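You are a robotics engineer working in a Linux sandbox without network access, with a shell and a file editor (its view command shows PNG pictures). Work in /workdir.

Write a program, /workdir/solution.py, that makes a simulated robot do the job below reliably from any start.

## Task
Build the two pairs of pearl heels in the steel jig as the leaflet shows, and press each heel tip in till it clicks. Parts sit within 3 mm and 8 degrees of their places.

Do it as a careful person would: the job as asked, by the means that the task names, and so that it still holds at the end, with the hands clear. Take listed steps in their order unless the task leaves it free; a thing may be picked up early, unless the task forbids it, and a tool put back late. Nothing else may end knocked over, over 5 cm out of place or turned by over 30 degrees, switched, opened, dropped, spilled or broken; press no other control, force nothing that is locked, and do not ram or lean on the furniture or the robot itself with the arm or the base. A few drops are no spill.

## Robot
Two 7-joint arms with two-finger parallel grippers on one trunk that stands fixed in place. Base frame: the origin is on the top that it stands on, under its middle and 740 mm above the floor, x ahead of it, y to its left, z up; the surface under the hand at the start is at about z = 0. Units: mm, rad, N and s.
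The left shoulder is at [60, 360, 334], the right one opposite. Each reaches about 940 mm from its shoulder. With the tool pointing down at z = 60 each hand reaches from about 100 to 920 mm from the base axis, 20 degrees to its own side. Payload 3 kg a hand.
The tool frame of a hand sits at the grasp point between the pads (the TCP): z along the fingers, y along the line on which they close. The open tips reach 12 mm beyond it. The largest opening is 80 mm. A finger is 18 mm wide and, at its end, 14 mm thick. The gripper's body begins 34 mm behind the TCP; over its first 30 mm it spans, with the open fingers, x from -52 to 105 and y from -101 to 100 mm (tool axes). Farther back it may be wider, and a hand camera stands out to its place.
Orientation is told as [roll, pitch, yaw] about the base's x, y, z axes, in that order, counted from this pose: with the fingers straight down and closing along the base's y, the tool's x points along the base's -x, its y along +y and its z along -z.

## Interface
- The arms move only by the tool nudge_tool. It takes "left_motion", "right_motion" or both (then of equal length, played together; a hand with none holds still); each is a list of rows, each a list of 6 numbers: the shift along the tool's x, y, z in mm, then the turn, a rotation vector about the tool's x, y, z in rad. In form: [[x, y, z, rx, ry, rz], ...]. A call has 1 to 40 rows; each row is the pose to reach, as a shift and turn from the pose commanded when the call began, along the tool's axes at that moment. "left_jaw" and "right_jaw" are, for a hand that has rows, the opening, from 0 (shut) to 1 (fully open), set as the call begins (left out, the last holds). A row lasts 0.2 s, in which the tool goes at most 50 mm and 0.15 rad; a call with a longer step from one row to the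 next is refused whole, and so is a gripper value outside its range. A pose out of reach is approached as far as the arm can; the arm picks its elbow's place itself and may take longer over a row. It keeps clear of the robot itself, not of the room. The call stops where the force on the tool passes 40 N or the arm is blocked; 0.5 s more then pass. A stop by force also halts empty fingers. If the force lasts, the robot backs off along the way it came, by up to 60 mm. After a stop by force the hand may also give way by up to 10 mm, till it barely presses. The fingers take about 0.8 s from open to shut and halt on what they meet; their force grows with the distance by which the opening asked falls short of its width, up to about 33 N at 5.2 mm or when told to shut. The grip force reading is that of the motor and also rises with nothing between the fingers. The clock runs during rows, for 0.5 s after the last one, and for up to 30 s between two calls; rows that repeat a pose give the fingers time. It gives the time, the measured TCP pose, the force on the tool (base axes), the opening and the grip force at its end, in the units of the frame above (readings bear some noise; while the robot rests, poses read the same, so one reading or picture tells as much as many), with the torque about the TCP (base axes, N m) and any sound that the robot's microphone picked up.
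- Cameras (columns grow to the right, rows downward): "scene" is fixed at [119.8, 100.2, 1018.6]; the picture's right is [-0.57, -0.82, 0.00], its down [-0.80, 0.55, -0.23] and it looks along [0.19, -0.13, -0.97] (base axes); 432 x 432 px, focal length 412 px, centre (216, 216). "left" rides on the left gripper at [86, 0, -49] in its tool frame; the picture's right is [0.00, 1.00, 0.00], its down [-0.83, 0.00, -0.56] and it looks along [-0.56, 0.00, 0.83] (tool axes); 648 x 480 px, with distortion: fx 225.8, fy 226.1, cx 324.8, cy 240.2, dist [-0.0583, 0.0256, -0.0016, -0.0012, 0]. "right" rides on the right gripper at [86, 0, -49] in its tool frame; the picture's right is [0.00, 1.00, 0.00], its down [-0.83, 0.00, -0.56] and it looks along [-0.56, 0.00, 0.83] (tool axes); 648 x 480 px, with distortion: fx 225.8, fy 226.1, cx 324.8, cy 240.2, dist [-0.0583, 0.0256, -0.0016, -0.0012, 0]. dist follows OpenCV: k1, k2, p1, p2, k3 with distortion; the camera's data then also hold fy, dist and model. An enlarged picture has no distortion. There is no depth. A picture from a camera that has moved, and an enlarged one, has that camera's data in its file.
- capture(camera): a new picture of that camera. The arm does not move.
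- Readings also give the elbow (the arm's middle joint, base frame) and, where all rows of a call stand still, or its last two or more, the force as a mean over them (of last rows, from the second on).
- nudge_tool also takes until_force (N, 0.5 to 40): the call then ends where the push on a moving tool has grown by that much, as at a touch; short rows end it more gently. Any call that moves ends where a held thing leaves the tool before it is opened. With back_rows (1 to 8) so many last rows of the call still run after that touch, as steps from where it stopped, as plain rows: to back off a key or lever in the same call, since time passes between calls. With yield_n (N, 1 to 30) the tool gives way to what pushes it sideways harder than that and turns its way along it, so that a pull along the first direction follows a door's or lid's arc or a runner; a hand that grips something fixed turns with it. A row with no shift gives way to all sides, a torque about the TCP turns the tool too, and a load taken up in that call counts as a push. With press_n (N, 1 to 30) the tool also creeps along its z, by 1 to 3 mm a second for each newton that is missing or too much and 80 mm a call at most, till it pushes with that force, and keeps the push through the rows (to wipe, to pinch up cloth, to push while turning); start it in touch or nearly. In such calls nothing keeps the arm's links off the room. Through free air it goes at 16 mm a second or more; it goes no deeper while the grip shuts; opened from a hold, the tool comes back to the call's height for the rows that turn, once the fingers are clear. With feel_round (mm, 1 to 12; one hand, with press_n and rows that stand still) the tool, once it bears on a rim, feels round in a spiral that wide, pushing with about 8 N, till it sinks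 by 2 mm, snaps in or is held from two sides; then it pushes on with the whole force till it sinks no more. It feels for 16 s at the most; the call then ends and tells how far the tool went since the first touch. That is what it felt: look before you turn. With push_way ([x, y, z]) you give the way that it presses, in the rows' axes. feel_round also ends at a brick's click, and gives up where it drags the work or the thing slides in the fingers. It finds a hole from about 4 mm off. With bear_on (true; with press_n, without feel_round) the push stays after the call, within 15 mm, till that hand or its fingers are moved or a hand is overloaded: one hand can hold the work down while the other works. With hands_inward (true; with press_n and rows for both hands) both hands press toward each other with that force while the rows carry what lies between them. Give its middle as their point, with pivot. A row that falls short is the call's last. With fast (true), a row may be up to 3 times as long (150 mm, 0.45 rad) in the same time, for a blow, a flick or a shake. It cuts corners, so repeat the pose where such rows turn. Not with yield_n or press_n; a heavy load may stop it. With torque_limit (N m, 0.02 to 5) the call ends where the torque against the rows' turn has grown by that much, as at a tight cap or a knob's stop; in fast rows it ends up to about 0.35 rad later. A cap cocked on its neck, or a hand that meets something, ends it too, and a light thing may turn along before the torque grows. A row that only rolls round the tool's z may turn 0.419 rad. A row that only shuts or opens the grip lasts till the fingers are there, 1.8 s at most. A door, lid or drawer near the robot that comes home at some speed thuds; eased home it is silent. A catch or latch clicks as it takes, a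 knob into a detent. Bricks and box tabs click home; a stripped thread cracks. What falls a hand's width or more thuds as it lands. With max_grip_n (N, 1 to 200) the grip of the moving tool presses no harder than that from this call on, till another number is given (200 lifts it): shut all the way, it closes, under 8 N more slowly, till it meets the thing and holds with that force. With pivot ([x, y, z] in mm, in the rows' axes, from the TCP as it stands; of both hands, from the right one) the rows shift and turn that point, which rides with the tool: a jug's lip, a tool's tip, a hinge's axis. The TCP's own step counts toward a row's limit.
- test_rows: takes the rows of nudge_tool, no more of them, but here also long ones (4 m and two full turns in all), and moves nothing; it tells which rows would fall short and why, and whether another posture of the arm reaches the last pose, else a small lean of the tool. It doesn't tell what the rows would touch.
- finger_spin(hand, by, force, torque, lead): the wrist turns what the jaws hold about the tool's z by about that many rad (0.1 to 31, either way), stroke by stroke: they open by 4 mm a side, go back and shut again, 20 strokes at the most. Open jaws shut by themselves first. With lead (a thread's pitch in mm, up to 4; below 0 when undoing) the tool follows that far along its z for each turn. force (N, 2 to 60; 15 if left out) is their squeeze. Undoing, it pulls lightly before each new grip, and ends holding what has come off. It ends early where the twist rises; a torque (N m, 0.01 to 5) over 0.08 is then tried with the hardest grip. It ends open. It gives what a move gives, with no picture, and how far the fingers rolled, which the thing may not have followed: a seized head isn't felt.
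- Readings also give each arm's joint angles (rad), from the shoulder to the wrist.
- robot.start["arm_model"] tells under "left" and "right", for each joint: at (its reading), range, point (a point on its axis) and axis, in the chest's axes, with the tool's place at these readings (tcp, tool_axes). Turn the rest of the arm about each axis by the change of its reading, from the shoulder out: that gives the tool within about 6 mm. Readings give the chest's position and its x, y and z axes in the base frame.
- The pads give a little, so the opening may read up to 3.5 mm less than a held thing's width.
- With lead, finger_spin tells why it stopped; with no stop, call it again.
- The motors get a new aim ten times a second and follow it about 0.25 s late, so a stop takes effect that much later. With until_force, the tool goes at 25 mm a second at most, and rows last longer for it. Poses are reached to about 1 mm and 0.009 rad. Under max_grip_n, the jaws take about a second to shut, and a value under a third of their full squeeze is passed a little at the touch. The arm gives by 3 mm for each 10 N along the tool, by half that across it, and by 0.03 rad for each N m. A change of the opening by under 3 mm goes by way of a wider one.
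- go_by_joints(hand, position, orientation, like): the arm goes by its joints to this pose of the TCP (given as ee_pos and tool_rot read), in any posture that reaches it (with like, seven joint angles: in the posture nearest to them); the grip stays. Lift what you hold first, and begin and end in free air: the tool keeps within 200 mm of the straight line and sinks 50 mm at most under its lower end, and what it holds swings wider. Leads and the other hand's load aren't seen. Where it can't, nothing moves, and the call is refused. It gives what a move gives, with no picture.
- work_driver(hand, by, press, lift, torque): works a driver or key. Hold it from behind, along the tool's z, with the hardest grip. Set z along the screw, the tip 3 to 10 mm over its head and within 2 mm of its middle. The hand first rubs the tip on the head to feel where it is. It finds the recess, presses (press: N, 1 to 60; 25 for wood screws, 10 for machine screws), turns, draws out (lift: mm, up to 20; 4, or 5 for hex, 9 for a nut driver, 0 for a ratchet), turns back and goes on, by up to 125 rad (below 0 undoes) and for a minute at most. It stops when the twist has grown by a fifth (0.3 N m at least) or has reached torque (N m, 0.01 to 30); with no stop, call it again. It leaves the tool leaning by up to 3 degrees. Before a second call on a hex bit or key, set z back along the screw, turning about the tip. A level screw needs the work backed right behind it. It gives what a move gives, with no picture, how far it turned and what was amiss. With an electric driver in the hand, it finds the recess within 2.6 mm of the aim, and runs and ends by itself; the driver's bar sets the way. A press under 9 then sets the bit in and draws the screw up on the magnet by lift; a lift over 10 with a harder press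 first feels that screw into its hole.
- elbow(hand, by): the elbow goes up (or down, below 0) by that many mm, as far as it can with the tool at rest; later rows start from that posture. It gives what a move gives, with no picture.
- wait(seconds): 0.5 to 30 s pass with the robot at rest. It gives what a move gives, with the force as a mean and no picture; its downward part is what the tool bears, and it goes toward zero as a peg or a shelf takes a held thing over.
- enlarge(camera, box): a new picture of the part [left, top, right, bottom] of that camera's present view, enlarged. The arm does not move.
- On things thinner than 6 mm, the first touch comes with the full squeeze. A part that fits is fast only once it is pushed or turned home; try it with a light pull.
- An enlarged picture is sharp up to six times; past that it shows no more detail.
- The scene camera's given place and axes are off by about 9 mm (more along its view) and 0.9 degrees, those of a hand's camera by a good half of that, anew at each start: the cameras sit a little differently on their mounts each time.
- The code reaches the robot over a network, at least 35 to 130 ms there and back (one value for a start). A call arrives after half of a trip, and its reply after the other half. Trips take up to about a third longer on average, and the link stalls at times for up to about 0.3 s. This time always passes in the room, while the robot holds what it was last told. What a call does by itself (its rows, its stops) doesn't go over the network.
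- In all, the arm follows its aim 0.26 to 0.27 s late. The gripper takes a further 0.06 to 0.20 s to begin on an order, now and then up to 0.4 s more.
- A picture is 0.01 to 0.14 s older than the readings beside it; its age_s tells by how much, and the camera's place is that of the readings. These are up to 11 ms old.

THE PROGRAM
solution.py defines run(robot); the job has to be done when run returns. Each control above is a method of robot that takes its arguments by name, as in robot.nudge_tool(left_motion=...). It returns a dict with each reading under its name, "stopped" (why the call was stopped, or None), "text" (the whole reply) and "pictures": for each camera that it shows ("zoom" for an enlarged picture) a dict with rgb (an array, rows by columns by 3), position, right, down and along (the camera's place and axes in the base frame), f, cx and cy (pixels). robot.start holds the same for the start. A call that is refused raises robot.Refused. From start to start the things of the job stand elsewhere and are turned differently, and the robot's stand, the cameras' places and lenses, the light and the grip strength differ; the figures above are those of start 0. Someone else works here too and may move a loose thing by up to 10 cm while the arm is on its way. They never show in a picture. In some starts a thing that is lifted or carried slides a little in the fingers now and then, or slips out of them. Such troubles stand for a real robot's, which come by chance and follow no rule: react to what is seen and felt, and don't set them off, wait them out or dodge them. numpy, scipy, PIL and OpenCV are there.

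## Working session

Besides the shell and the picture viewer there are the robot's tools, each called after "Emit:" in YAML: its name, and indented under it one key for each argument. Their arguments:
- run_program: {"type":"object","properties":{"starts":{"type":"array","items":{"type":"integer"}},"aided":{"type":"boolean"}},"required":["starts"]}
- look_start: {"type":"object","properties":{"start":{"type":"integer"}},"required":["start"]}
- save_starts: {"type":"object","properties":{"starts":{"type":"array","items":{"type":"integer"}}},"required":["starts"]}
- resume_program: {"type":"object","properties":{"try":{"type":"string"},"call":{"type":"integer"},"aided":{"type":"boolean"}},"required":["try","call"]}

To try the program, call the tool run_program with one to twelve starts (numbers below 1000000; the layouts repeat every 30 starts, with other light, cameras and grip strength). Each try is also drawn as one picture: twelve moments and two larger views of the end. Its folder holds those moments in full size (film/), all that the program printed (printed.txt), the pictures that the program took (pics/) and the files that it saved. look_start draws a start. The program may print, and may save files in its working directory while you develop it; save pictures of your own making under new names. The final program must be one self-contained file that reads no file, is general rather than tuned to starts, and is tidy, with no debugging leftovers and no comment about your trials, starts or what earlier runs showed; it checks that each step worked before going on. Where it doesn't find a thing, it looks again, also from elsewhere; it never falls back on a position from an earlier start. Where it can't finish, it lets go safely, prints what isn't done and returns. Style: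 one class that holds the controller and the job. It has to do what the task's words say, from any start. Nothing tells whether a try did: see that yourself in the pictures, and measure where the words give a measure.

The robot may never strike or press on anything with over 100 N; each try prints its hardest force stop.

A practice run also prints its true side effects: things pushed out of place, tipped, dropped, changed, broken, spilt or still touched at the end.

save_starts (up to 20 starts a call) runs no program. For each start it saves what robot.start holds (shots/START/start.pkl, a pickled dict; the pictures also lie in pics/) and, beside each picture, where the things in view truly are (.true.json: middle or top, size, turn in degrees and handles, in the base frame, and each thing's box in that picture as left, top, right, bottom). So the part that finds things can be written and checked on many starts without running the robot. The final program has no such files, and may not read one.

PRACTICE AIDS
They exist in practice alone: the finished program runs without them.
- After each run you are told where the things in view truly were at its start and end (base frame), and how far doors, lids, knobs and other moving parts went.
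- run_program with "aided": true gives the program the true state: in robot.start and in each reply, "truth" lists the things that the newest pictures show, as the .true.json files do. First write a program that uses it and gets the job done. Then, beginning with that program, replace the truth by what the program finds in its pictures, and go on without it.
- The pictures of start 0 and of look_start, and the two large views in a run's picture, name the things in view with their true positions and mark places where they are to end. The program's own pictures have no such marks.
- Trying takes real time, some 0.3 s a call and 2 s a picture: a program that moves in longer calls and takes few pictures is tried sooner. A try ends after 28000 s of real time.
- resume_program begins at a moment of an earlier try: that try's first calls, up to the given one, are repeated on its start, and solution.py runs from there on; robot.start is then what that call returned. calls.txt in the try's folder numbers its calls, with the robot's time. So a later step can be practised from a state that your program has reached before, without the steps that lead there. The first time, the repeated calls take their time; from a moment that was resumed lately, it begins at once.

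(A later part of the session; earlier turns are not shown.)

```bash
cd /workdir && cat src/00_head.py src/40_arm.py src/45_grips.py
```

```text
"""Build two pairs of pearl heels in the steel jig, in the order of the leaflet.

Lengths are in mm. A pose is a 4 x 4 matrix in the base frame. Things are found by fitting their
contours to enlarged pictures of the hand cameras, which are first calibrated on the jig.
"""
import heapq
from functools import partial
from types import SimpleNamespace as Record

import cv2
import numpy as np
from scipy import sparse
from scipy.spatial.transform import Rotation

HANDS = ('left', 'right')
UP = np.array([0.0, 0.0, 1.0])
TOOL_DOWN = np.diag([-1.0, 1.0, -1.0])
WRIST, WIDE_OPEN, HOVER = 207.0, 80.0, 110.0
PARKED = np.array([0.0, -1.1, 0.0, 2.3, 0.0, 1.95, 0.0])
JOINT_WEIGHTS = np.array([1.0, 1.0, 0.8, 0.8, 0.5, 0.5, 0.35])
RAY_STEPS = np.array([0.8, 1.6, 3, 5, 7.5, 10, 14, 19, 25, 32, 40])
FINE = (1.2, 0.8, 0.5, 0.35)
SURE, ATTEMPTS, PECKS = 0.44, 12, 16
SURVEY_SIDES = ((0, 0, 1), (-0.1, 0, 1), (-0.3, 0.5, 1), (-0.3, -0.5, 1))
VIEW_RADIUS = {'block': 45, 'keeper': 110, 'ring': 22, 'pearl': 24, 'tip': 22}
# Where along the jig the camera aims, the hand's yaw from the arm's heading, and the side that it looks from.
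CALIBRATION_VIEWS = ((0, 0.0, (-0.6, 0, 1)), (90, 1.5, (0, 0.2, 1)), (-90, 1.0, (-0.2, 0, 1)),
                     (90, -0.5, (0.1, 0, 1)), (-90, -1.4, (0, 0.2, 1)), (0, -2.3, (-0.3, -0.2, 1)))

# The kit. The jig's frame lies on the table, under the middle of the row of pockets; y runs along the row.
MAT_TOP, POCKET_FLOOR, POCKET_RIM, POST_SHOULDER, POST_TOP = 9.0, 19.8, 22.2, 34.0, 46.0
MAT_HALF = np.array([170.0, 420.0])
POCKET_YS, POST_Y = (87.0, 29.0, -29.0, -87.0), 132.0
POCKET_RADIUS, POCKET_FLAT = 22.5, 18.3
KEEPER_HALF, KEEPER_WEB, KEEPER_EDGE, SPACER_TOP = np.array([26.0, 146.0, 4.0]), 25.0, 98.5, 21.0
SHOULDER, TUBE_TOP, PIN_LENGTH = 26.0, 60.0, 11.9
KIT = {('block', 'pink'): 2, ('block', 'silver'): 2, ('ring', 'gold'): 2, ('ring', 'silver'): 2,
       ('pearl', 'white'): 2, ('pearl', 'grey'): 2, ('tip', 'black'): 4}

# Turned parts, with z along the axis. outer, bore: (z, radius). flat: how far from the axis the -x side is cut.
# rims: (radius, z, fillet, rise of the two faces' normals, shows as a crease, polarity).
# flanks: (radius, z, rise of the normal, length). grip: the stretch of the axis that the pads take hold of.
# floor: the fingers stay above this z.
SHAPES = {
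    'block': Record(
        flat=17.4, ball=0, width=8.0, grip=(37.0, 55.0), floor=29.0, bottom=0.0, top=60.0, middle=20.0,
        outer=[(0, 21.4), (8, 21.1), (12, 18), (16, 15.2), (20, 13.3), (25.9, 11.7), (26, 4), (60, 3.8)],
        bore=[(50, -1), (57, 1.6), (60, 2.5)],
        rims=[(21.5, 0.2, 0.2, -90, 0, 0, 0), (17.9, 6.6, 3.8, 0, 40, 0, 0), (12.0, 25.9, 0, 15, 90, 1, 0),
              (3.45, 60.1, 0, 35, 90, 1, 0), (2.5, 60.1, 0, 90, 150, 1, -1), (3.97, 59.2, 0, 0, 35, 0, 0)],
        flanks=[(21.7, z, 0, 2) for z in (2, 4, 6)] + [(3.97, z, 0, 2.5) for z in np.arange(28, 59, 2.5)]),
    'ring': Record(
        flat=99, ball=0, width=25.0, grip=(-3.7, 3.7), floor=-3.0, bottom=-3.75, top=3.75, middle=0.0,
        outer=[(-3.7, 10), (-2.8, 12.5), (2.8, 12.5), (3.7, 10)],
        bore=[(-3.7, 5.2), (-2.9, 4.4), (2.9, 4.4), (3.7, 5.2)],
        rims=[(12.05, 2.8, 0.5, -30, 80, 0, 0), (12.05, -2.8, 0.5, -80, 30, 0, 0),
              (12.55, 3.0, 0, -90, 0, 1, 0), (12.55, -3.0, 0, 0, 90, 1, 0),
              (5.17, 3.7, 0, 90, 135, 1, 0), (4.38, 2.9, 0, 135, 180, 1, 0),
              (5.17, -3.7, 0, -90, -135, 1, 0), (4.38, -2.9, 0, -135, -180, 1, 0)],
        flanks=[]),
    'pearl': Record(
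        flat=99, ball=14.98, width=30.0, grip=(-5.0, 5.0), floor=-12.0, bottom=-13.0, top=13.0, middle=0.0,
        outer=[(z, np.sqrt(15 ** 2 - z ** 2) - 0.1) for z in np.linspace(-13, 13, 15)],
        bore=[(-13, 5.2), (-12.2, 4.4), (12.2, 4.4), (13, 5.2)],
        rims=[(5.17, 13.0, 0, 90, 135, 1, 0), (4.38, 12.2, 0, 135, 180, 1, -1), (7.2, 13.0, 0, 60, 90, 0, 0),
              (5.17, -13.0, 0, -90, -135, 1, 0), (4.38, -12.2, 0, -135, -180, 1, -1), (7.2, -13.0, 0, -90, -60, 0, 0)],
        flanks=[]),
    'tip': Record(
        flat=99, ball=0, width=18.0, grip=(-5.5, 5.5), floor=-9.5, bottom=-17.4, top=6.0, middle=0.0,
        outer=[(-17.4, 1.6), (-5.5, 1.6), (-5.4, 8.7), (6, 8.7)], bore=[(0, -1)],
        rims=[(7.65, 4.7, 1.3, 0, 90, 0, 0), (8.95, -1.3, 0, -1, 1, 1, -1), (8.65, -5.2, 0.3, -90, 0, 1, 0),
              (0.6, -16.4, 1.0, -90, 0, 0, 0)],
        flanks=[(8.95, z, 0, 2) for z in (-4, 0, 2, 4)] + [(1.6, z, 0, 1.5) for z in np.arange(-15.5, -6, 1.5)]),
}


# ---------------------------------------------------------------- arm, hand and room
# The robot is modelled by balls (x, y, z, radius), the room by boxes and upright cylinders.

def finger_balls(opening):
    tip = [(x, y, z, 2.0) for x in (-7, 0, 7) for y in (2, 7, 12) for z in (10, 3, -4)]
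    shank = [(x, y, z, 5.5) for x in (-5, 5) for y, z in ((11, -11), (15, -19), (20, -27))]
    one = np.array(tip + shank) + (0, opening / 2, 0, 0)
    return np.vstack([one, one * (1, -1, 1, 1)])


HAND_BALLS = np.array(
    [(x * (1 - 0.3 * (abs(y) > 90)), y, -41, 7) for x in (-14, 0, 14) for y in np.linspace(-94, 94, 19)]
    + [(0, y, z, 23) for y in np.linspace(-79, 79, 9) for z in (-60, -88)]
    + [(x, y, z, 8) for x in (-45, -32) for y in (-10, 0, 10) for z in (-53, -77)]
    + [(92, y, -63, 20) for y in (-4, 4)] + [(65, 0, -78, 9), (45, 0, -88, 9)]
    + [(0, 0, z, 48) for z in (-135, -175, -215, -250)] + [(0, y, -132, 26) for y in (-72, 72)], float)
HAND_HULL = np.array([(0, -81, -50, 26), (0, 81, -50, 26), (0, -40, -55, 28), (0, 40, -55, 28), (-30, 0, -55, 30),
                      (82, 0, -60, 25), (0, -51, 4, 15), (0, 51, 4, 15), (0, 0, -130, 58), (0, 0, -210, 64)], float)
TRUNK_BALLS = np.array([(0, 0, z, 42) for z in range(60, 1100, 40)] + [(0, 0, 15, 52)], float)


def hand_screens(opening):
    """Boxes, in the tool's frame, that hide things from the hand's camera."""
    side = opening / 2
    boxes = [((-9.6, side - 0.5, -7), (9.6, side + 15, 12.6)), ((-11, side + 5, -18), (11, side + 22, -5)),
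             ((-11, side + 10, -40), (11, side + 29, -17))]
    boxes += [((a[0], -b[1], a[2]), (b[0], -a[1], b[2])) for a, b in boxes]
    return np.array(boxes + [((-23, -103, -110), (23, 103, -33))], float)


def make_arm(model, chest):
    """Joint axes and balls of one arm at its start posture."""
    points, axes = carry(chest, np.array(model['point'])), unit(model['axis']) @ chest[:3, :3].T
    tool = chest @ frame(model['tcp'], Rotation.from_matrix(np.transpose(model['tool_axes'])).as_matrix())
    shoulder, elbow, wrist = points[1], points[3], points[5]
    upper, fore = unit(points[2] - shoulder), axes[4] * np.sign(axes[4] @ (wrist - elbow))
    balls = [(0, shoulder * (1, 1, 0) + (x, 0, z), r)
             for x, z, r in ((-2, 41, 101), (-60, 30, 95), (0, 95, 102), (0, 165, 68), (0, 220, 58), (0, 285, 62))]
    balls += [(1, shoulder + axes[1] * side, r) for side, r in ((-62, 70), (0, 80), (62, 70))]
    balls += [(2, shoulder + upper * along, 68) for along in (70, 130, 190, 250)]
    balls += [(3, elbow + axes[3] * side, 60) for side in (-52, 52)]
    balls += [(5, wrist - fore * back + axes[5] * side, r) for back, side, r in (
        (340, 0, 60), (280, 0, 56), (225, 0, 54), (165, 45, 42), (110, 72, 36), (55, 80, 40), (0, 78, 52))]
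    balls += [(6, wrist, 54), (6, (wrist + tool[:3, 3] - WRIST * tool[:3, 2]) / 2, 52)]
    link, centre, radius = (np.array(column) for column in zip(*balls))
    low, high = np.transpose(model['range'])
    twists = np.zeros((7, 4, 4))
    twists[:, :3, :3], twists[:, :3, 3] = np.cross(np.eye(3), axes[:, None]), np.cross(points, axes)
    return Record(at=np.array(model['at']), low=low, high=high, points=points, axes=axes, twists=twists, tool=tool,
                  base=shoulder * (1, 1, 0), link=link, centre=centre, radius=radius.astype(float), yaw_sign=np.sign(axes[0, 2]))


def link_poses(arm, joints):
    """How each link (n, 8) has moved from the start posture."""
    angles = (joints - arm.at)[..., None, None]
    turns = np.eye(4) + np.sin(angles) * arm.twists + (1 - np.cos(angles)) * (arm.twists @ arm.twists)
    links = np.tile(np.eye(4), (len(joints), 8, 1, 1))
    for k in range(7):
        links[:, k + 1] = links[:, k] @ turns[:, k]
    return links


def tool_pose(arm, joints):
    return link_poses(arm, np.atleast_2d(joints))[:, 7] @ arm.tool


def arm_balls(arm, joints):
    """Centres of the arm's balls (n, m, 3) and the tool's poses."""
    links = link_poses(arm, np.atleast_2d(joints))
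    moved = links[:, arm.link]
    return np.einsum('nmij,mj->nmi', moved[..., :3, :3], arm.centre) + moved[..., :3, 3], links[:, 7] @ arm.tool


def solve_joints(arm, goals, joints, rounds=16, margin=0.06):
    """Joint angles for the goals, from the given ones on, and which goals they reach."""
    joints = np.array(joints, float)
    for _ in range(rounds + 1):
        links = link_poses(arm, joints)
        tool = links[:, 7] @ arm.tool
        error = np.c_[(goals[..., :3, 3] - tool[:, :3, 3]) / 300,
                      turn_vector(goals[..., :3, :3] @ np.swapaxes(tool[:, :3, :3], 1, 2))]
        if abs(error).max() < 2e-4:
            break
        axes = np.einsum('nkij,kj->nki', links[:, :7, :3, :3], arm.axes)
        points = np.einsum('nkij,kj->nki', links[:, :7, :3, :3], arm.points) + links[:, :7, :3, 3]
        columns = np.concatenate([np.cross(axes, tool[:, None, :3, 3] - points) / 300, axes], 2)
        for _ in range(2):
            step = (columns @ np.linalg.solve(np.swapaxes(columns, 1, 2) @ columns + 4e-4 * np.eye(6), error[..., None]))[..., 0]
            stuck = ((joints <= arm.low + margin) & (step < 0)) | ((joints >= arm.high - margin) & (step > 0))
            if not stuck.any():
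                break
            columns = columns * ~stuck[..., None]
        step /= np.maximum(1, abs(step).max(1, keepdims=True) / 0.5)
        joints = np.clip(joints + step, arm.low + margin, arm.high - margin)
    return joints, np.linalg.norm(error, axis=1) < 3e-3


def joint_seeds(arm, tools, swivel):
    """Rough joint angles for tool poses, with the elbow swung aside by `swivel`."""
    wrist = tools[:, :3, 3] - WRIST * tools[:, :3, 2] - arm.base
    reach = np.hypot(wrist[:, 0], wrist[:, 1])
    seeds = np.zeros((len(tools), 7))
    seeds[:, 1] = np.interp(reach, (150, 400, 750), (-0.2, 0.2, 1.1)) - np.clip(wrist[:, 2] - 330, 0, 400) / 450
    seeds[:, 3] = np.interp(np.linalg.norm(wrist - (0, 0, 334), axis=1), (200, 450, 720), (2.95, 2.25, 0.8))
    seeds[:, 0], seeds[:, 2] = arm.yaw_sign * np.arctan2(wrist[:, 1], wrist[:, 0]) - swivel, swivel
    seeds[:, 5] = np.pi - seeds[:, 1] - seeds[:, 3]
    axes = tool_pose(arm, seeds)[:, :3, :3]
    spin = arm.yaw_sign * np.arctan2(dot(tools[:, :3, 0], axes[..., 1]), dot(tools[:, :3, 0], axes[..., 0]))
    middle = (arm.low[6] + arm.high[6]) / 2
    seeds[:, 6] = (spin - middle + np.pi) % (2 * np.pi) - np.pi + middle
    return np.clip(seeds, arm.low + 0.1, arm.high - 0.1)


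def strain(arm, joints):
    """A cost for postures near the joints' ends, stretched out or twisted."""
    slack = np.minimum(joints - arm.low, arm.high - joints)
    return (12 * (np.maximum(0.4 - slack, 0) ** 2).sum(1) + 4 * np.maximum(1.1 - joints[:, 3], 0) ** 2
            + 0.15 * abs(joints[:, 2]) + 0.1 * abs(joints[:, 4]))


def robot_balls(arm, joints):
    """Arm and hand as few balls: centres (n, m, 3), radii and the link of each."""
    centres, tools = arm_balls(arm, joints)
    return (np.concatenate([centres, carry(tools, HAND_HULL[:, :3])], 1), np.r_[arm.radius, HAND_HULL[:, 3]],
            np.r_[arm.link, np.full(len(HAND_HULL), 7)])


def ball_gaps(centres, radii, others, other_radii):
    """The smallest gap between two sets of balls, for each posture."""
    squares = dot(centres, centres)[..., None] + dot(others, others)[..., None, :] - 2 * centres @ np.swapaxes(others, -1, -2)
    return (np.sqrt(np.maximum(squares, 0)) - radii[:, None] - other_radii).min((-1, -2))


def box(pose, low, high):
    low, high = np.array(low, float), np.array(high, float)
    return Record(pose=pose @ frame((low + high) / 2), half=(high - low) / 2, round=False)


def cylinder(pose, radius, low, high):
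    return Record(pose=pose @ frame(UP * (low + high) / 2), half=np.array([radius, radius, (high - low) / 2]), round=True)


def solids_of(kind, pose):
    if kind == 'keeper':
        return [box(pose, -KEEPER_HALF, KEEPER_HALF)]
    tiers = {'block': [(21.7, 0, 10), (18.5, 10, 16), (14.5, 16, 21), (12.5, 21, SHOULDER), (4, SHOULDER, TUBE_TOP)],
             'ring': [(12.5, -3.75, 3.75)], 'pearl': [(15, -7, 7), (12.5, -13, 13)],
             'tip': [(9, -5.5, 6), (1.6, -17.4, -5.5)]}[kind]
    return [cylinder(pose, *tier) for tier in tiers]


def balls_of(kind):
    """Balls that stand for a carried thing, in its own frame."""
    if kind == 'keeper':
        return np.array([(x, y, 0, 6) for x in (-21, 0, 21) for y in np.linspace(-141, 141, 19)], float)
    return np.array({'block': [(14 * np.cos(a), 14 * np.sin(a), 7, 8) for a in np.arange(8) * np.pi / 4],
                     'ring': [(8 * np.cos(a), 8 * np.sin(a), 0, 4.5) for a in np.arange(8) * np.pi / 4],
                     'pearl': [(0, 0, 0, 15)], 'tip': [(0, 0, 0, 10), (0, 0, -14, 3.5)]}[kind], float)


def room_gaps(solids, centres, radii, floor=0.0, most=40.0):
    """The smallest gap between balls (n, m, 3) and the solids or a floor, for each of the n; `most` at the most."""
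    points, radii = np.ascontiguousarray(centres.reshape(-1, 3).T), np.tile(radii, len(centres))
    gaps = np.minimum(points[2] - radii - floor, most)
    low, high = points - radii - most, points + radii + most
    lowest, highest = low.min(1), high.max(1)
    for solid in solids:
        middle, extent = solid.pose[:3, 3], abs(solid.pose[:3, :3]) @ solid.half
        if (middle + extent < lowest).any() or (middle - extent > highest).any():
            continue
        near = np.flatnonzero((low[2] < middle[2] + extent[2]) & (low[1] < middle[1] + extent[1]) & (high[1] > middle[1] - extent[1])
                              & (low[0] < middle[0] + extent[0]) & (high[0] > middle[0] - extent[0]))
        local = abs(solid.pose[:3, :3].T @ (points[:, near] - middle[:, None]))
        excess = np.array([np.hypot(local[0], local[1]), local[2]]) - solid.half[1:, None] if solid.round else local - solid.half[:, None]
        distance = np.sqrt((np.maximum(excess, 0) ** 2).sum(0)) + np.minimum(excess.max(0), 0)
        gaps[near] = np.minimum(gaps[near], distance - radii[near])
    return gaps.reshape(len(centres), -1).min(1)


def fixtures(jig):
    """What stands fixed on the mat and behind it: jig, tip rack, pegs, the keeper's spacers and the leaflet."""
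    leaflet = jig @ frame((170, -14, 0), turn((0, 0.35, 0)))
    solids = [box(jig, (-46, -150, 0), (36, 150, POCKET_FLOOR)), box(jig, (-30, -116, 0), (30, 116, POCKET_RIM)),
              box(jig, (-122, -95, 0), (-98, 95, 21)), box(leaflet, (0, -218, 0), (12, 218, 285))]
    for y in (POST_Y, -POST_Y):
        solids += [cylinder(jig @ frame((0, y, 0)), 8, 0, POST_SHOULDER), cylinder(jig @ frame((0, y, 0)), 4, 0, POST_TOP),
                   box(jig, (95, np.sign(y) * 112 - 5, 0), (135, np.sign(y) * 112 + 5, SPACER_TOP))]
    return solids + [cylinder(jig @ frame((-105, y, 0)), 3.2, 0, 17) for y in (-280, -210, 210, 280)]


def robot_feet(arms):
    return [cylinder(np.eye(4), 52, 0, 20), cylinder(np.eye(4), 42, 0, 400)] + [
        solid for arm in arms for solid in (cylinder(frame(arm.base), 73, 0, 30), cylinder(frame(arm.base), 60, 0, 200),
                                            box(frame(arm.base), (-150, -95, 0), (20, 95, 20)))]


def mat_solid(jig):
    return box(jig, np.r_[-MAT_HALF, 0], np.r_[MAT_HALF, MAT_TOP])


def surroundings(jig):
    """The back of the leaflet, the wall and the bench beside the mat."""
    return [box(jig, (262, -232, 0), (370, 204, 262)),
            box(jig, (370, -1500, 0), (900, 1500, 1500)), box(jig, (30, 540, 0), (400, 1500, 230)),
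            box(jig, (-400, 500, 0), (400, 1500, 15))]


def line_of_poses(start, goal, stride):
    """Poses along a straight move, the start left out."""
    shift, spin = goal[:3, 3] - start[:3, 3], turn_vector(goal[:3, :3] @ start[:3, :3].T)
    count = int(np.ceil(max(np.linalg.norm(shift) / stride, np.linalg.norm(spin) / 0.1, 1)))
    shares = np.arange(1, count + 1)[:, None] / count
    return frame(start[:3, 3] + shares * shift, turn(shares * spin) @ start[:3, :3])


def joint_line(arm, start, goal):
    """Postures along a straight move of the joints, some 20 mm apart at the hand."""
    places = tool_pose(arm, np.linspace(start, goal, 7))[:, :3, 3]
    length = np.linalg.norm(np.diff(places, axis=0), axis=1).sum() + 110 * abs(goal - start)[4:].sum()
    return np.linspace(start, goal, int(length / 20) + 3)


def short_legs(arm, start, goal):
    """A straight move of the joints, cut up so that the tool keeps near a straight line in each leg."""
    places = tool_pose(arm, np.linspace(start, goal, 9))[:, :3, 3]
    bow = np.linalg.norm(places - np.linspace(places[0], places[-1], 9), axis=1).max()
    if bow < 130 and places[:, 2].min() > min(places[0, 2], places[-1, 2]) - 30:
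        return [goal]
    return short_legs(arm, start, (start + goal) / 2) + short_legs(arm, (start + goal) / 2, goal)


def via_postures(arm, start, goal):
    """Raised, drawn back, opened and swung ahead variants of the postures between two."""
    vias = []
    for between in np.linspace(start, goal, 5):
        for back, unfold, ahead in ((0.15, 0, 0), (0.35, 0, 0), (0.7, 0, 0), (0.5, -0.4, 0), (0, 0.3, 0), (0.2, 0.3, 0),
                                    (0.3, 0.8, 0), (0.9, 0.3, 0), (0, 0, 0.25), (0.25, 0, 0.25), (0.6, 0, 0.6)):
            raised = between - np.array([ahead * np.sign(between[0] + between[2]), back, 0, unfold, 0, -back - unfold, 0])
            level = np.array([raised[0] + raised[2], raised[1], 0, raised[3], 0, np.pi - raised[1] - raised[3], raised[6]])
            vias += [raised, level]
    return np.clip(vias, arm.low + 0.15, arm.high - 0.15)


def viewing_pose(mount, point, offset, yaw):
    """The tool pose that puts the camera at `offset` from a point and shows that point clear of the fingers."""
    level = tool_axes(yaw=yaw)
    sight = mount[:3, :3] @ unit((0, -0.2, 1))
    axes = swing(level @ sight, -unit(offset)) @ level
    return frame(point + offset - axes @ mount[:3, 3], axes)


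# ---------------------------------------------------------------- grips and places

def width_of(kind):
    return SHAPES[kind].width if kind in SHAPES else 2 * KEEPER_HALF[0]


def grips(kind):
    """Ways to hold a part with the pads parallel to its axis: its poses in the tool's frame, their leans and costs."""
    shape = SHAPES[kind]
    lean, x, z = (one.ravel() for one in np.meshgrid(np.radians(np.arange(-180, 180, 15)), (-6, -3, 0, 3, 6), (0, 3, 6, 7.5, 9, 10.5)))
    axes = turn(lean[:, None] * (0, 1, 0)) @ TOOL_DOWN
    poses = frame(np.c_[x, 0 * x, z] - np.mean(shape.grip) * axes[:, :, 2], axes)
    line = carry(poses, np.linspace(*shape.grip, 21)[:, None] * UP)
    covered = ((abs(line[..., 0]) < 8.5) & (line[..., 2] > -7) & (line[..., 2] < 11.8)).mean(1)
    lowest = carry(inverse(poses), np.array([(-9.0, 0, 12), (9, 0, 12)]))[..., 2].min(1)
    good = (covered > 0.55) & (lowest > shape.floor - 0.01)
    return poses[good], lean[good], (3 * (1 - covered) + 1.2 * abs(lean) + 0.06 * abs(x) + 0.03 * z)[good]


def grasps(kind, pose):
    """Tool poses from which a resting part can be taken, cheapest first: tool, cost, lean and spin about the part."""
    poses, leans, costs = grips(kind)
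    level = spun_toward(pose, np.cross(UP, pose[:3, 2]) + (0, 1e-3, 0))
    tools = (level @ spins(24)[:, None] @ inverse(poses)).reshape(-1, 4, 4)
    spin, index = np.divmod(np.arange(len(tools)), len(poses))
    tilt, bank = angle_between(tools[:, :3, 2], -UP), abs(tools[:, 2, 1])
    costs = costs[index] + 0.5 * tilt + 1.2 * tilt ** 2 + 2 * bank
    if kind == 'block':
        costs += 0.6 * np.maximum(tools[:, :3, 0] @ pose[:3, 0], 0)
    return [Record(tool=tools[k], cost=costs[k], lean=leans[index[k]], spin=spin[k])
            for k in np.argsort(costs) if tilt[k] < 1.1 and bank[k] < 0.45]


def keeper_grasps(thing, jig):
    """Grasps across the keeper, with the hand leaning away from the leaflet."""
    level = thing.pose @ spins(2)[int(thing.pose[:3, 0] @ jig[:3, 0] < 0)]
    plans = []
    for lean in (0.0, 0.06, 0.09, 0.12, 0.15):
        for opening in (58, 62, 66):
            for y in (0, -58, 58):
                for spin, yaw in enumerate((np.pi / 2, -np.pi / 2)):
                    axes = turn((0, -lean, 0)) @ tool_axes(yaw=yaw)
                    far_tip = np.array([KEEPER_HALF[0] + 3, y, max(lean * 20 - 5.5, MAT_TOP + 2 + lean * 80 - level[2, 3])])
                    tool = level @ frame(far_tip - axes @ (0, np.sign(axes[0, 1]) * opening / 2, 12), axes)
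                    plans.append(Record(tool=tool, opening=opening, lean=lean, spin=(spin, y, opening),
                                        cost=2 * lean + abs(y) / 58 + (opening - 58) / 12))
    return plans


def way_up(tools):
    """The steepest way out along the pads."""
    return unit(UP - tools[..., :3, 1] * tools[..., 2:3, 1])


def lowest_point(kind):
    return SHAPES[kind].bottom if kind in SHAPES else -KEEPER_HALF[2]


def placings(kind, target, grip):
    """Tool poses that bring a held thing to a target."""
    return target @ spins({'block': 1, 'keeper': 2}.get(kind, 24)) @ inverse(grip)


def resting_tools(kind, grip):
    """Tool poses that set a held part down over the origin, upright if the hand can lean so far, or else lying."""
    pitches = np.radians(np.arange(-60, 61, 2))
    rises = np.array([tool_axes(pitch=pitch)[2] @ grip[:3, 2] for pitch in pitches])
    if kind in ('ring', 'pearl'):
        costs = np.arccos(np.minimum(abs(rises), 1))
    else:
        costs = np.where(rises > 0.999, np.arccos(np.minimum(rises, 1)), 1 + abs(rises + 0.3 * (kind == 'block')))
    axes = tool_axes(pitch=pitches[np.argmin(costs + 0.2 * abs(pitches))])
    part = frame(rotation=axes) @ grip
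    height = resting_height(kind, part[None, :3, 2])[0]
    return spins(12) @ frame(UP * height - middle_of(kind, part) * (1, 1, 0) - UP * part[2, 3], axes)


def leaflet_steps():
    """The places of the parts, in the leaflet's order. entry: how far over its place a part first meets its seat."""
    def place(kind, colour, y, bottom, entry):
        return Record(kind=kind, colour=colour, y=y, height=bottom - lowest_point(kind), entry=entry, thing=None, done=False)

    shoulder, mouth = POCKET_FLOOR + SHOULDER, POCKET_FLOOR + TUBE_TOP
    heels = list(zip(POCKET_YS, ('pink', 'pink', 'silver', 'silver')))
    steps = [place('block', colour, y, POCKET_FLOOR, POCKET_RIM - POCKET_FLOOR) for y, colour in heels]
    steps.append(place('keeper', 'blue', 0, POST_SHOULDER, POST_TOP - POST_SHOULDER))
    stacks = {'pink': (('ring', 'gold', 0), ('pearl', 'white', 7.5)), 'silver': (('pearl', 'grey', 0), ('ring', 'silver', 26))}
    for layer in (0, 1):
        for y, heel in heels:
            kind, colour, rise = stacks[heel][layer]
            steps.append(place(kind, colour, y, shoulder + rise, mouth - shoulder - rise))
    return steps + [place('tip', 'black', y, mouth - PIN_LENGTH, PIN_LENGTH) for y in POCKET_YS]
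```

```bash
cd /workdir && cat src/50_core.py src/60_find.py
```

```text
class Setback(Exception):
    """A step did not work as planned."""


class HeelBuilder:
    """Controls both arms and does the job."""

    def __init__(self, robot):
        self.robot, self.reading = robot, robot.start
        chest = frame(self.reading['chest position'], np.transpose(self.reading['chest axes']))
        self.arms = {hand: make_arm(self.reading['arm_model'][hand], chest) for hand in HANDS}
        self.aim = {hand: self.tool(hand) for hand in HANDS}
        self.lens = {hand: self.reading['pictures'][hand] for hand in HANDS}
        self.mount = {hand: inverse(self.tool(hand)) @ camera_pose(self.lens[hand]) for hand in HANDS}
        self.mat = {}
        self.jig = None
        self.things = []
        self.blemishes = []
        self.barred = {hand: [] for hand in HANDS}
        self.held = None
        self.hand = None
        self.steps = leaflet_steps()

    # ------------------------------------------------------------ readings and moves

    def tool(self, hand):
        return frame(self.reading[f'{hand}_ee_pos'], tool_axes(*self.reading[f'{hand}_tool_rot']))

    def joints(self, hand):
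        return np.array(self.reading[f'{hand}_joint angles'], float)

    def opening(self, hand):
        return float(self.reading[f'{hand}_width'])

    def rows(self, hand, poses):
        steps = inverse(self.aim[hand]) @ poses
        return np.c_[steps[:, :3, 3], turn_vector(steps[:, :3, :3])].tolist()

    def note(self, hand, reading, aim):
        """Take in the reply to a move. Returns why it stopped early, or None."""
        self.reading = reading
        self.aim[hand] = self.tool(hand) if reading['stopped'] else aim
        if self.held and abs(self.opening(self.hand) - self.held.width) > 3:
            self.held.width, self.held.grip_known = self.opening(self.hand), False
            raise Setback(f'the {self.held.kind} has slipped')
        return reading['stopped']

    def nudge(self, hand, poses, opening=None, **options):
        """Run the tool through the poses. Returns why it stopped early, or None."""
        if opening is not None:
            options[f'{hand}_jaw'] = float(np.clip(opening / WIDE_OPEN, 0, 1))
        for first in range(0, len(poses), 40):
            chunk = np.array(poses[first:first + 40])
            if self.note(hand, self.robot.nudge_tool(**{f'{hand}_motion': self.rows(hand, chunk)}, **options), chunk[-1]):
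                return self.reading['stopped']
        return None

    def glide(self, hand, goal, stride=25.0, opening=None, **options):
        """Move the tool in a straight line, `stride` mm a row."""
        return self.nudge(hand, line_of_poses(self.aim[hand], goal, stride), opening, **options)

    def approach(self, hand, tool, way, distances, key=(0, 0, 0)):
        """Close in on a pose in short steps. Returns the aim for it that makes up for the arm's error at a key point."""
        errors = []
        for distance in distances:
            aim = shifted(tool, -np.mean(errors, 0)) if errors else tool
            if self.glide(hand, shifted(aim, way * distance), 2.5 if errors else 5, until_force=8):
                break
            errors.append((self.tool(hand) - self.aim[hand])[:3] @ np.r_[key, 1])
        if not errors:
            raise Setback('the hand met something on its way down')
        return shifted(tool, -np.mean(errors[-3:], 0))

    def rise(self, hand, height=150.0):
        """Draw the hand up to that height, out of whatever it is in."""
        start, way = self.aim[hand], way_up(self.aim[hand])
        length = (height - start[2, 3]) / way[2]
        if length > 1:
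            self.nudge(hand, [shifted(start, way * min(rise, length)) for rise in np.r_[3, 8, np.arange(16, length + 20, 20)]])

    def set_fingers(self, hand, opening, **options):
        self.nudge(hand, [self.aim[hand]], opening, **options)

    def reaches(self, hand, poses):
        """Whether the arm could follow straight lines through these poses."""
        reply = self.robot.test_rows(**{f'{hand}_motion': self.rows(hand, np.array(poses))})
        return f'{hand} hand would fall short' not in reply['text']

    # ------------------------------------------------------------ postures and routes

    def kit_solids(self, without=None):
        things = [thing for thing in self.things if thing is not without and thing is not self.held]
        return fixtures(self.jig) + [solid for thing in things for solid in solids_of(thing.kind, thing.pose)]

    def solids(self):
        return self.kit_solids() + surroundings(self.jig)

    def robot_gaps(self, hand, joints, other_joints=None):
        """For each posture, the smallest gap of the arm to itself, the trunk and the other arm."""
        other = HANDS[hand == 'left']
        centres, radii, links = robot_balls(self.arms[hand], joints)
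        others, other_radii, _ = robot_balls(self.arms[other], self.joints(other) if other_joints is None else other_joints)
        fixed, fixed_radii = np.vstack([others[0], TRUNK_BALLS[:, :3]]), np.r_[other_radii, TRUNK_BALLS[:, 3]]
        return np.minimum(ball_gaps(centres[:, links >= 2], radii[links >= 2], fixed, fixed_radii),
                          ball_gaps(centres[:, links >= 6], radii[links >= 6], centres[:, links <= 2], radii[links <= 2]))

    def hand_gaps(self, tools, opening, grip=None):
        """For each tool pose, the smallest gap of the hand and its load to the room and to wherever parts may lie."""
        balls = np.vstack([HAND_BALLS, finger_balls(opening)])
        if self.held:
            load = balls_of(self.held.kind)
            balls = np.vstack([balls, np.c_[carry(self.held.grip, load[:, :3]), load[:, 3]]])
        bench = box(self.jig, (-400, -540, 0), (200, 540, 70))
        return room_gaps(self.solids() + [bench], carry(tools, balls[:, :3]), balls[:, 3])

    def arm_gaps(self, hand, joints):
        arm = self.arms[hand]
        return room_gaps(self.solids(), arm_balls(arm, joints)[0][:, arm.link >= 3], arm.radius[arm.link >= 3])

    def postures(self, hand, tools, other_joints=None, lift=None):
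        """The best joint angles for each tool pose, and their cost; it is infinite where none is clear.

        With `lift`, the angles are those of the pose shifted by it, and both poses have to be clear.
        """
        arm, count = self.arms[hand], len(tools)
        best, costs = np.zeros((count, 7)), np.full(count, np.inf)
        stages = [tools] if lift is None else [tools, shifted(tools, lift)]
        for swivel in (0.0, 0.8, -0.8):
            left = np.flatnonzero((costs > 0.4) & (np.linalg.norm(tools[:, :3, 3] - WRIST * tools[:, :3, 2] - arm.points[1], axis=1) < 800))
            if not len(left):
                break
            joints, cost = joint_seeds(arm, tools[left], swivel), 0
            for stage in stages:
                joints, solved = solve_joints(arm, stage[left], joints)
                gaps = np.minimum(self.robot_gaps(hand, joints, other_joints), self.arm_gaps(hand, joints) - 10)
                cost = np.maximum(cost, np.where(solved & (gaps > 3), strain(arm, joints) + 6 * np.maximum(1 - gaps / 40, 0) ** 2, np.inf))
            better = cost < costs[left]
            best[left[better]], costs[left[better]] = joints[better], cost[better]
        for pose in self.barred[hand]:
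            alike = np.einsum('nij,ij->n', tools[:, :3, :3], pose[:3, :3]) > 1 + 2 * np.cos(0.4)
            costs += (np.linalg.norm(tools[:, :3, 3] - pose[:3, 3], axis=1) < 45) * (0.8 + 6 * alike)
        return best, costs

    def route(self, hand, goal):
        """Postures that lead to the goal's by clear, straight moves of the joints; None where there is no way."""
        arm, start, opening = self.arms[hand], self.joints(hand), self.opening(hand)

        def gaps(joints):
            room = np.minimum(self.hand_gaps(tool_pose(arm, joints), opening), self.arm_gaps(hand, joints))
            return np.c_[room, self.robot_gaps(hand, joints)]

        wanted = np.minimum(gaps(np.array([start, goal])).min(0) - 3, (25, 20))
        nodes = np.array([start, goal])
        if (gaps(joint_line(arm, start, goal)) < wanted).any():
            vias = via_postures(arm, start, goal)
            nodes = np.vstack([nodes, vias[(gaps(vias) > wanted + 5).all(1)]])
        spans = np.linalg.norm((nodes[:, None] - nodes) * JOINT_WEIGHTS, axis=2) + 0.3
        queue, came_from, checks = [(0.0, 0.0, 0, 0)], {}, 0
        while queue and checks < 400:
            _, cost, node, parent = heapq.heappop(queue)
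            if node in came_from:
                continue
            checks += 1
            if node and len(nodes) > 2 and (gaps(joint_line(arm, nodes[parent], nodes[node])) < wanted).any():
                continue
            came_from[node] = parent
            if node == 1:
                path = [1]
                while path[0]:
                    path.insert(0, came_from[path[0]])
                return [joints for a, b in zip(path, path[1:]) for joints in short_legs(arm, nodes[a], nodes[b])]
            for other in set(range(len(nodes))) - set(came_from):
                total = cost + spans[node, other]
                heapq.heappush(queue, (total + 1.5 * spans[other, 1], total, other, node))
        return None

    def travel(self, hand, joints, goal=None):
        """Go through free air to a posture; `goal` is the exact tool pose wanted there. Tells whether it got there."""
        legs = self.route(hand, joints)
        if legs is None:
            return False
        poses = tool_pose(self.arms[hand], np.array(legs))
        if goal is not None:
            poses[-1] = goal
        for leg, pose in zip(legs, poses):
            angles = Rotation.from_matrix(pose[:3, :3] @ TOOL_DOWN).as_euler('xyz')
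            try:
                reading = self.robot.go_by_joints(hand=hand, position=pose[:3, 3].tolist(),
                                                  orientation=angles.tolist(), like=leg.tolist())
            except self.robot.Refused:
                return False
            if self.note(hand, reading, pose):
                return False
        return True

    def travel_to_best(self, hand, tools, costs):
        """Go to the cheapest of these tool poses that can be reached. Returns its index, or None."""
        joints, effort = self.postures(hand, tools)
        costs = costs + effort + 0.15 * np.linalg.norm((joints - self.joints(hand)) * JOINT_WEIGHTS, axis=1)
        costs[self.hand_gaps(tools, self.opening(hand)) < 15] = np.inf
        for k in np.argsort(costs)[:5]:
            if np.isfinite(costs[k]):
                if self.travel(hand, joints[k], tools[k]):
                    return k
                self.barred[hand].append(tools[k])
        return None

    def use(self, hand):
        """Make way for a hand: park the other arm, high and leaning back."""
        other = HANDS[hand == 'left']
        if abs(self.joints(other) - PARKED).max() > 0.3 and not self.travel(other, PARKED):
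            raise Setback(f'the {other} arm cannot be parked')
        self.hand = hand

    # ------------------------------------------------------------ sight

    def look(self, hand, point, radius):
        """An enlarged picture of the hand's camera that shows `radius` mm round a point."""
        lens, tool = self.lens[hand], self.tool(hand)
        rows, columns = lens['rgb'].shape[:2]
        local = carry(inverse(tool @ self.mount[hand]), np.array([point], float))[0]
        slope = local[:2] / max(local[2], 10)
        square = min(slope @ slope, 2.0)
        middle = (lens['cx'], lens['cy']) + lens['f'] * slope * (1 + lens['dist'][0] * square + lens['dist'][1] * square ** 2)
        half = np.array([columns, rows]) * np.clip(lens['f'] * radius * np.sqrt(1 + square) / max(local[2], 10) / rows, 1 / 12, 0.45)
        middle = np.clip(middle, half, (columns, rows) - half)
        picture = self.robot.enlarge(camera=hand, box=np.r_[middle - half, middle + half].astype(int).tolist())['pictures']['zoom']
        return make_view(picture, tool @ self.mount[hand], tool, self.opening(hand))

    def stand_over(self, hand, point, distance, side=UP, yaw=None, spread=0.35):
        """Bring the hand's camera to that distance from a point, on the given side of it or near that side."""
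        sides = sphere_directions(400)
        sides = np.vstack([unit(side), sides[angle_between(sides, side) < spread]])
        yaws = np.arange(12) * np.pi / 6 if yaw is None else yaw + np.array([0, -0.3, 0.3])
        tools = np.array([viewing_pose(self.mount[hand], point, one * distance, angle) for one in sides for angle in yaws])
        costs = np.repeat(3 * angle_between(sides, side), len(yaws)) + 0.8 * angle_between(tools[:, :3, 2], -UP) ** 2
        return self.travel_to_best(hand, tools, costs) is not None

    def calibrate(self, hand):
        """Find how the hand's camera sits on the tool, and the jig's exact pose."""
        heading = np.arctan2(*(self.jig[:3, 3] - self.arms[hand].base)[1::-1])
        views, seen_at = [], []
        for y, yaw, side in CALIBRATION_VIEWS:
            point = carry(self.jig, np.array([(0, y, POCKET_RIM)]))[0]
            if self.stand_over(hand, point, 200, turn(UP * heading) @ side, heading + yaw, 0.3):
                view = self.look(hand, point * 0.4 + (self.jig[:3, 3] + UP * POCKET_RIM) * 0.6, 125)
                pose = locate_jig(view)
                if pose is not None:
                    views.append(view)
                    seen_at.append(pose)
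        if len(views) >= 3:
            mount, jig, quality = calibrate(views, *rough_calibration(views, seen_at, self.mount[hand]), (2.5, 1.5, 0.8, 0.5, 0.4))
            log('calibrate', hand, len(views), quality, mount[:3, 3])
            if quality > 0.6:
                self.mount[hand], self.jig, self.mat[hand] = mount, jig, mat_colour(views)

    # ------------------------------------------------------------ keeping track of the loose things

    def loose(self, kind=None, colour=None):
        return [thing for thing in self.things if not thing.placed and thing is not self.held
                and kind in (None, thing.kind) and colour in (None, thing.colour)]

    def forget(self, things):
        self.things = [thing for thing in self.things if not any(thing is other for other in things)]

    def examine(self, hand, point, radius, kinds=tuple(SHAPES), supports=None):
        """Look closely for a part round a point and note it. Returns it, with the picture as its view, or None."""
        supports = supports or [mat_solid(self.jig)]
        view = self.look(hand, point, radius + 22 + 12 * (kinds == ('block',)))
        fixed = fixtures(self.jig) + robot_feet(self.arms.values()) + [
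            solid for thing in self.things if thing.placed or thing.kind == 'keeper' for solid in solids_of(thing.kind, thing.pose)]
        found = identify(view, point, radius, kinds, supports, fixed)
        if found is None:
            return None
        middle = middle_of(found.kind, found.pose)
        rivals = [thing for thing in self.loose() if thing.kind in SHAPES and np.linalg.norm(
            (middle_of(thing.kind, thing.pose) - middle)[:2]) < 17]
        if any(thing.kind != found.kind and thing.merit > found.merit and support(view, thing.kind, thing.pose, 0.5) > 0.4 for thing in rivals):
            return None
        self.forget(rivals)
        found.colour, found.placed, found.view = colour_of(view, found, self.mat[hand]), False, view
        found.supports, found.tries = supports, max([thing.tries for thing in rivals], default=0)
        found.range = np.linalg.norm(view.pose[:3, 3] - middle)
        self.things.append(found)
        return found

    def look_closer(self, things):
        """Measure from near by those of the parts that have been seen only from afar. Tells whether there were any."""
        distant = [thing for thing in things if thing.range > 240]
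        for thing in distant:
            middle, thing.range = middle_of(thing.kind, thing.pose), 0
            if self.stand_over(self.hand, middle, 190, (0.3, 0, 1), spread=0.8):
                self.scan(self.hand, middle, 110)
                self.forget([] if self.examine(self.hand, middle, 12, (thing.kind,), thing.supports) else [thing])
        return bool(distant)

    def scan(self, hand, point, radius):
        """Bring the list of loose parts up to date round a point."""
        view = self.look(hand, point, radius)
        standing = robot_feet(self.arms.values())
        for thing in self.loose():
            middle = middle_of(thing.kind, thing.pose)
            corners = middle + np.array([(20, 0, 0), (-20, 0, 0), (0, 20, 0), (0, -20, 0)])
            if thing.kind in SHAPES and unhidden(view, corners).all() and support(view, thing.kind, thing.pose, 0.8) < 0.3:
                column, row = project(view, middle).astype(int)
                if not outline_mask(view, self.kit_solids(thing) + standing, 10)[row, column]:
                    self.forget([thing])
        examined = []
        for pixel in busy_spots(view, self.jig, self.kit_solids() + standing):
            spot = on_level(view, pixel, 15)
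            if abs(spot - point)[:2].max() > radius or any(np.linalg.norm(spot - other) < 12 for other in self.blemishes):
                continue
            if not outline_mask(view, examined, 5)[pixel[1], pixel[0]]:
                found = self.examine(hand, spot, 26)
                if found:
                    examined += solids_of(found.kind, found.pose)
                else:
                    self.blemishes.append(spot)

    def missing(self):
        """The kinds and colours of which the kit has more than are accounted for."""
        sure = [(thing.kind, thing.colour) for thing in self.things if thing.trust > SURE]
        return [sort for sort, count in KIT.items() if sure.count(sort) < count]

    def survey(self, hand, side=UP, near=None):
        """Scan the bench, field by field, till the kit is complete; first round the point `near`."""
        self.blemishes = []
        fields = carry(self.jig, np.array([(x, y, 10.0) for k, y in enumerate((-337, -112, 112, 337)) for x in (-190, 55)[::1 - 2 * (k % 2)]]))
        if near is not None:
            near = np.r_[near[:2], 10.0]
            fields = np.vstack([near, fields[np.argsort(np.linalg.norm(fields - near, axis=1))]])
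        for point in fields:
            if self.missing() and self.stand_over(hand, point, 340, side):
                self.scan(hand, point, 160)

    def search_tops(self, hand, side):
        """Look for missing parts on top of the jig, the keeper and the rack, where a scan takes no notice of them."""
        base, nest, rack = fixtures(self.jig)[:3]
        keepers = [solids_of('keeper', thing.pose)[0] for thing in self.things if thing.kind == 'keeper']
        for top in [base, rack] + [solids_of('keeper', thing.pose)[0] for thing in self.loose('keeper')]:
            supports = [mat_solid(self.jig), base, nest, rack] + keepers
            if self.missing() and self.stand_over(hand, top.pose[:3, 3], 300, side):
                ys = np.linspace(20 - top.half[1], top.half[1] - 20, int(top.half[1] / 24))
                for point in carry(top.pose, np.outer(ys, (0, 1, 0))):
                    kinds = tuple({kind for kind, _ in self.missing()})
                    point[2] = ground_height(supports, point[None])[0] + 8
                    found = kinds and self.examine(hand, point, np.hypot(top.half[0], 26), kinds, supports)
                    if found and found.trust < SURE:
                        self.forget([found])

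    def take_stock(self, near=None):
        """Look over the bench till the kit is complete, if need be from several sides and with both hands."""
        hands = sorted(self.mat, key=lambda hand: hand != self.hand)
        for count, side in enumerate(SURVEY_SIDES):
            if not self.missing():
                return
            if count:
                self.forget([thing for kind, _ in self.missing() for thing in self.loose(kind)])
            self.use(hands[count % len(hands)])
            self.survey(self.hand, side, near)
            self.search_tops(self.hand, side)

    def find_keeper(self, hand):
        for side in ((-0.3, 0, 1), (-0.2, 0.5, 1), (-0.2, -0.5, 1)):
            point = carry(self.jig, np.array([(90, 0, 25.0)]))[0]
            if self.stand_over(hand, point, 360, side):
                found = locate_keeper(self.look(hand, point, 230), self.jig)
                if found:
                    self.forget(self.loose('keeper'))
                    found.colour, found.placed, found.trust, found.tries = 'blue', False, 1.0, 0
                    self.things.append(found)
                    return found
        raise Setback('the keeper is not found')
```

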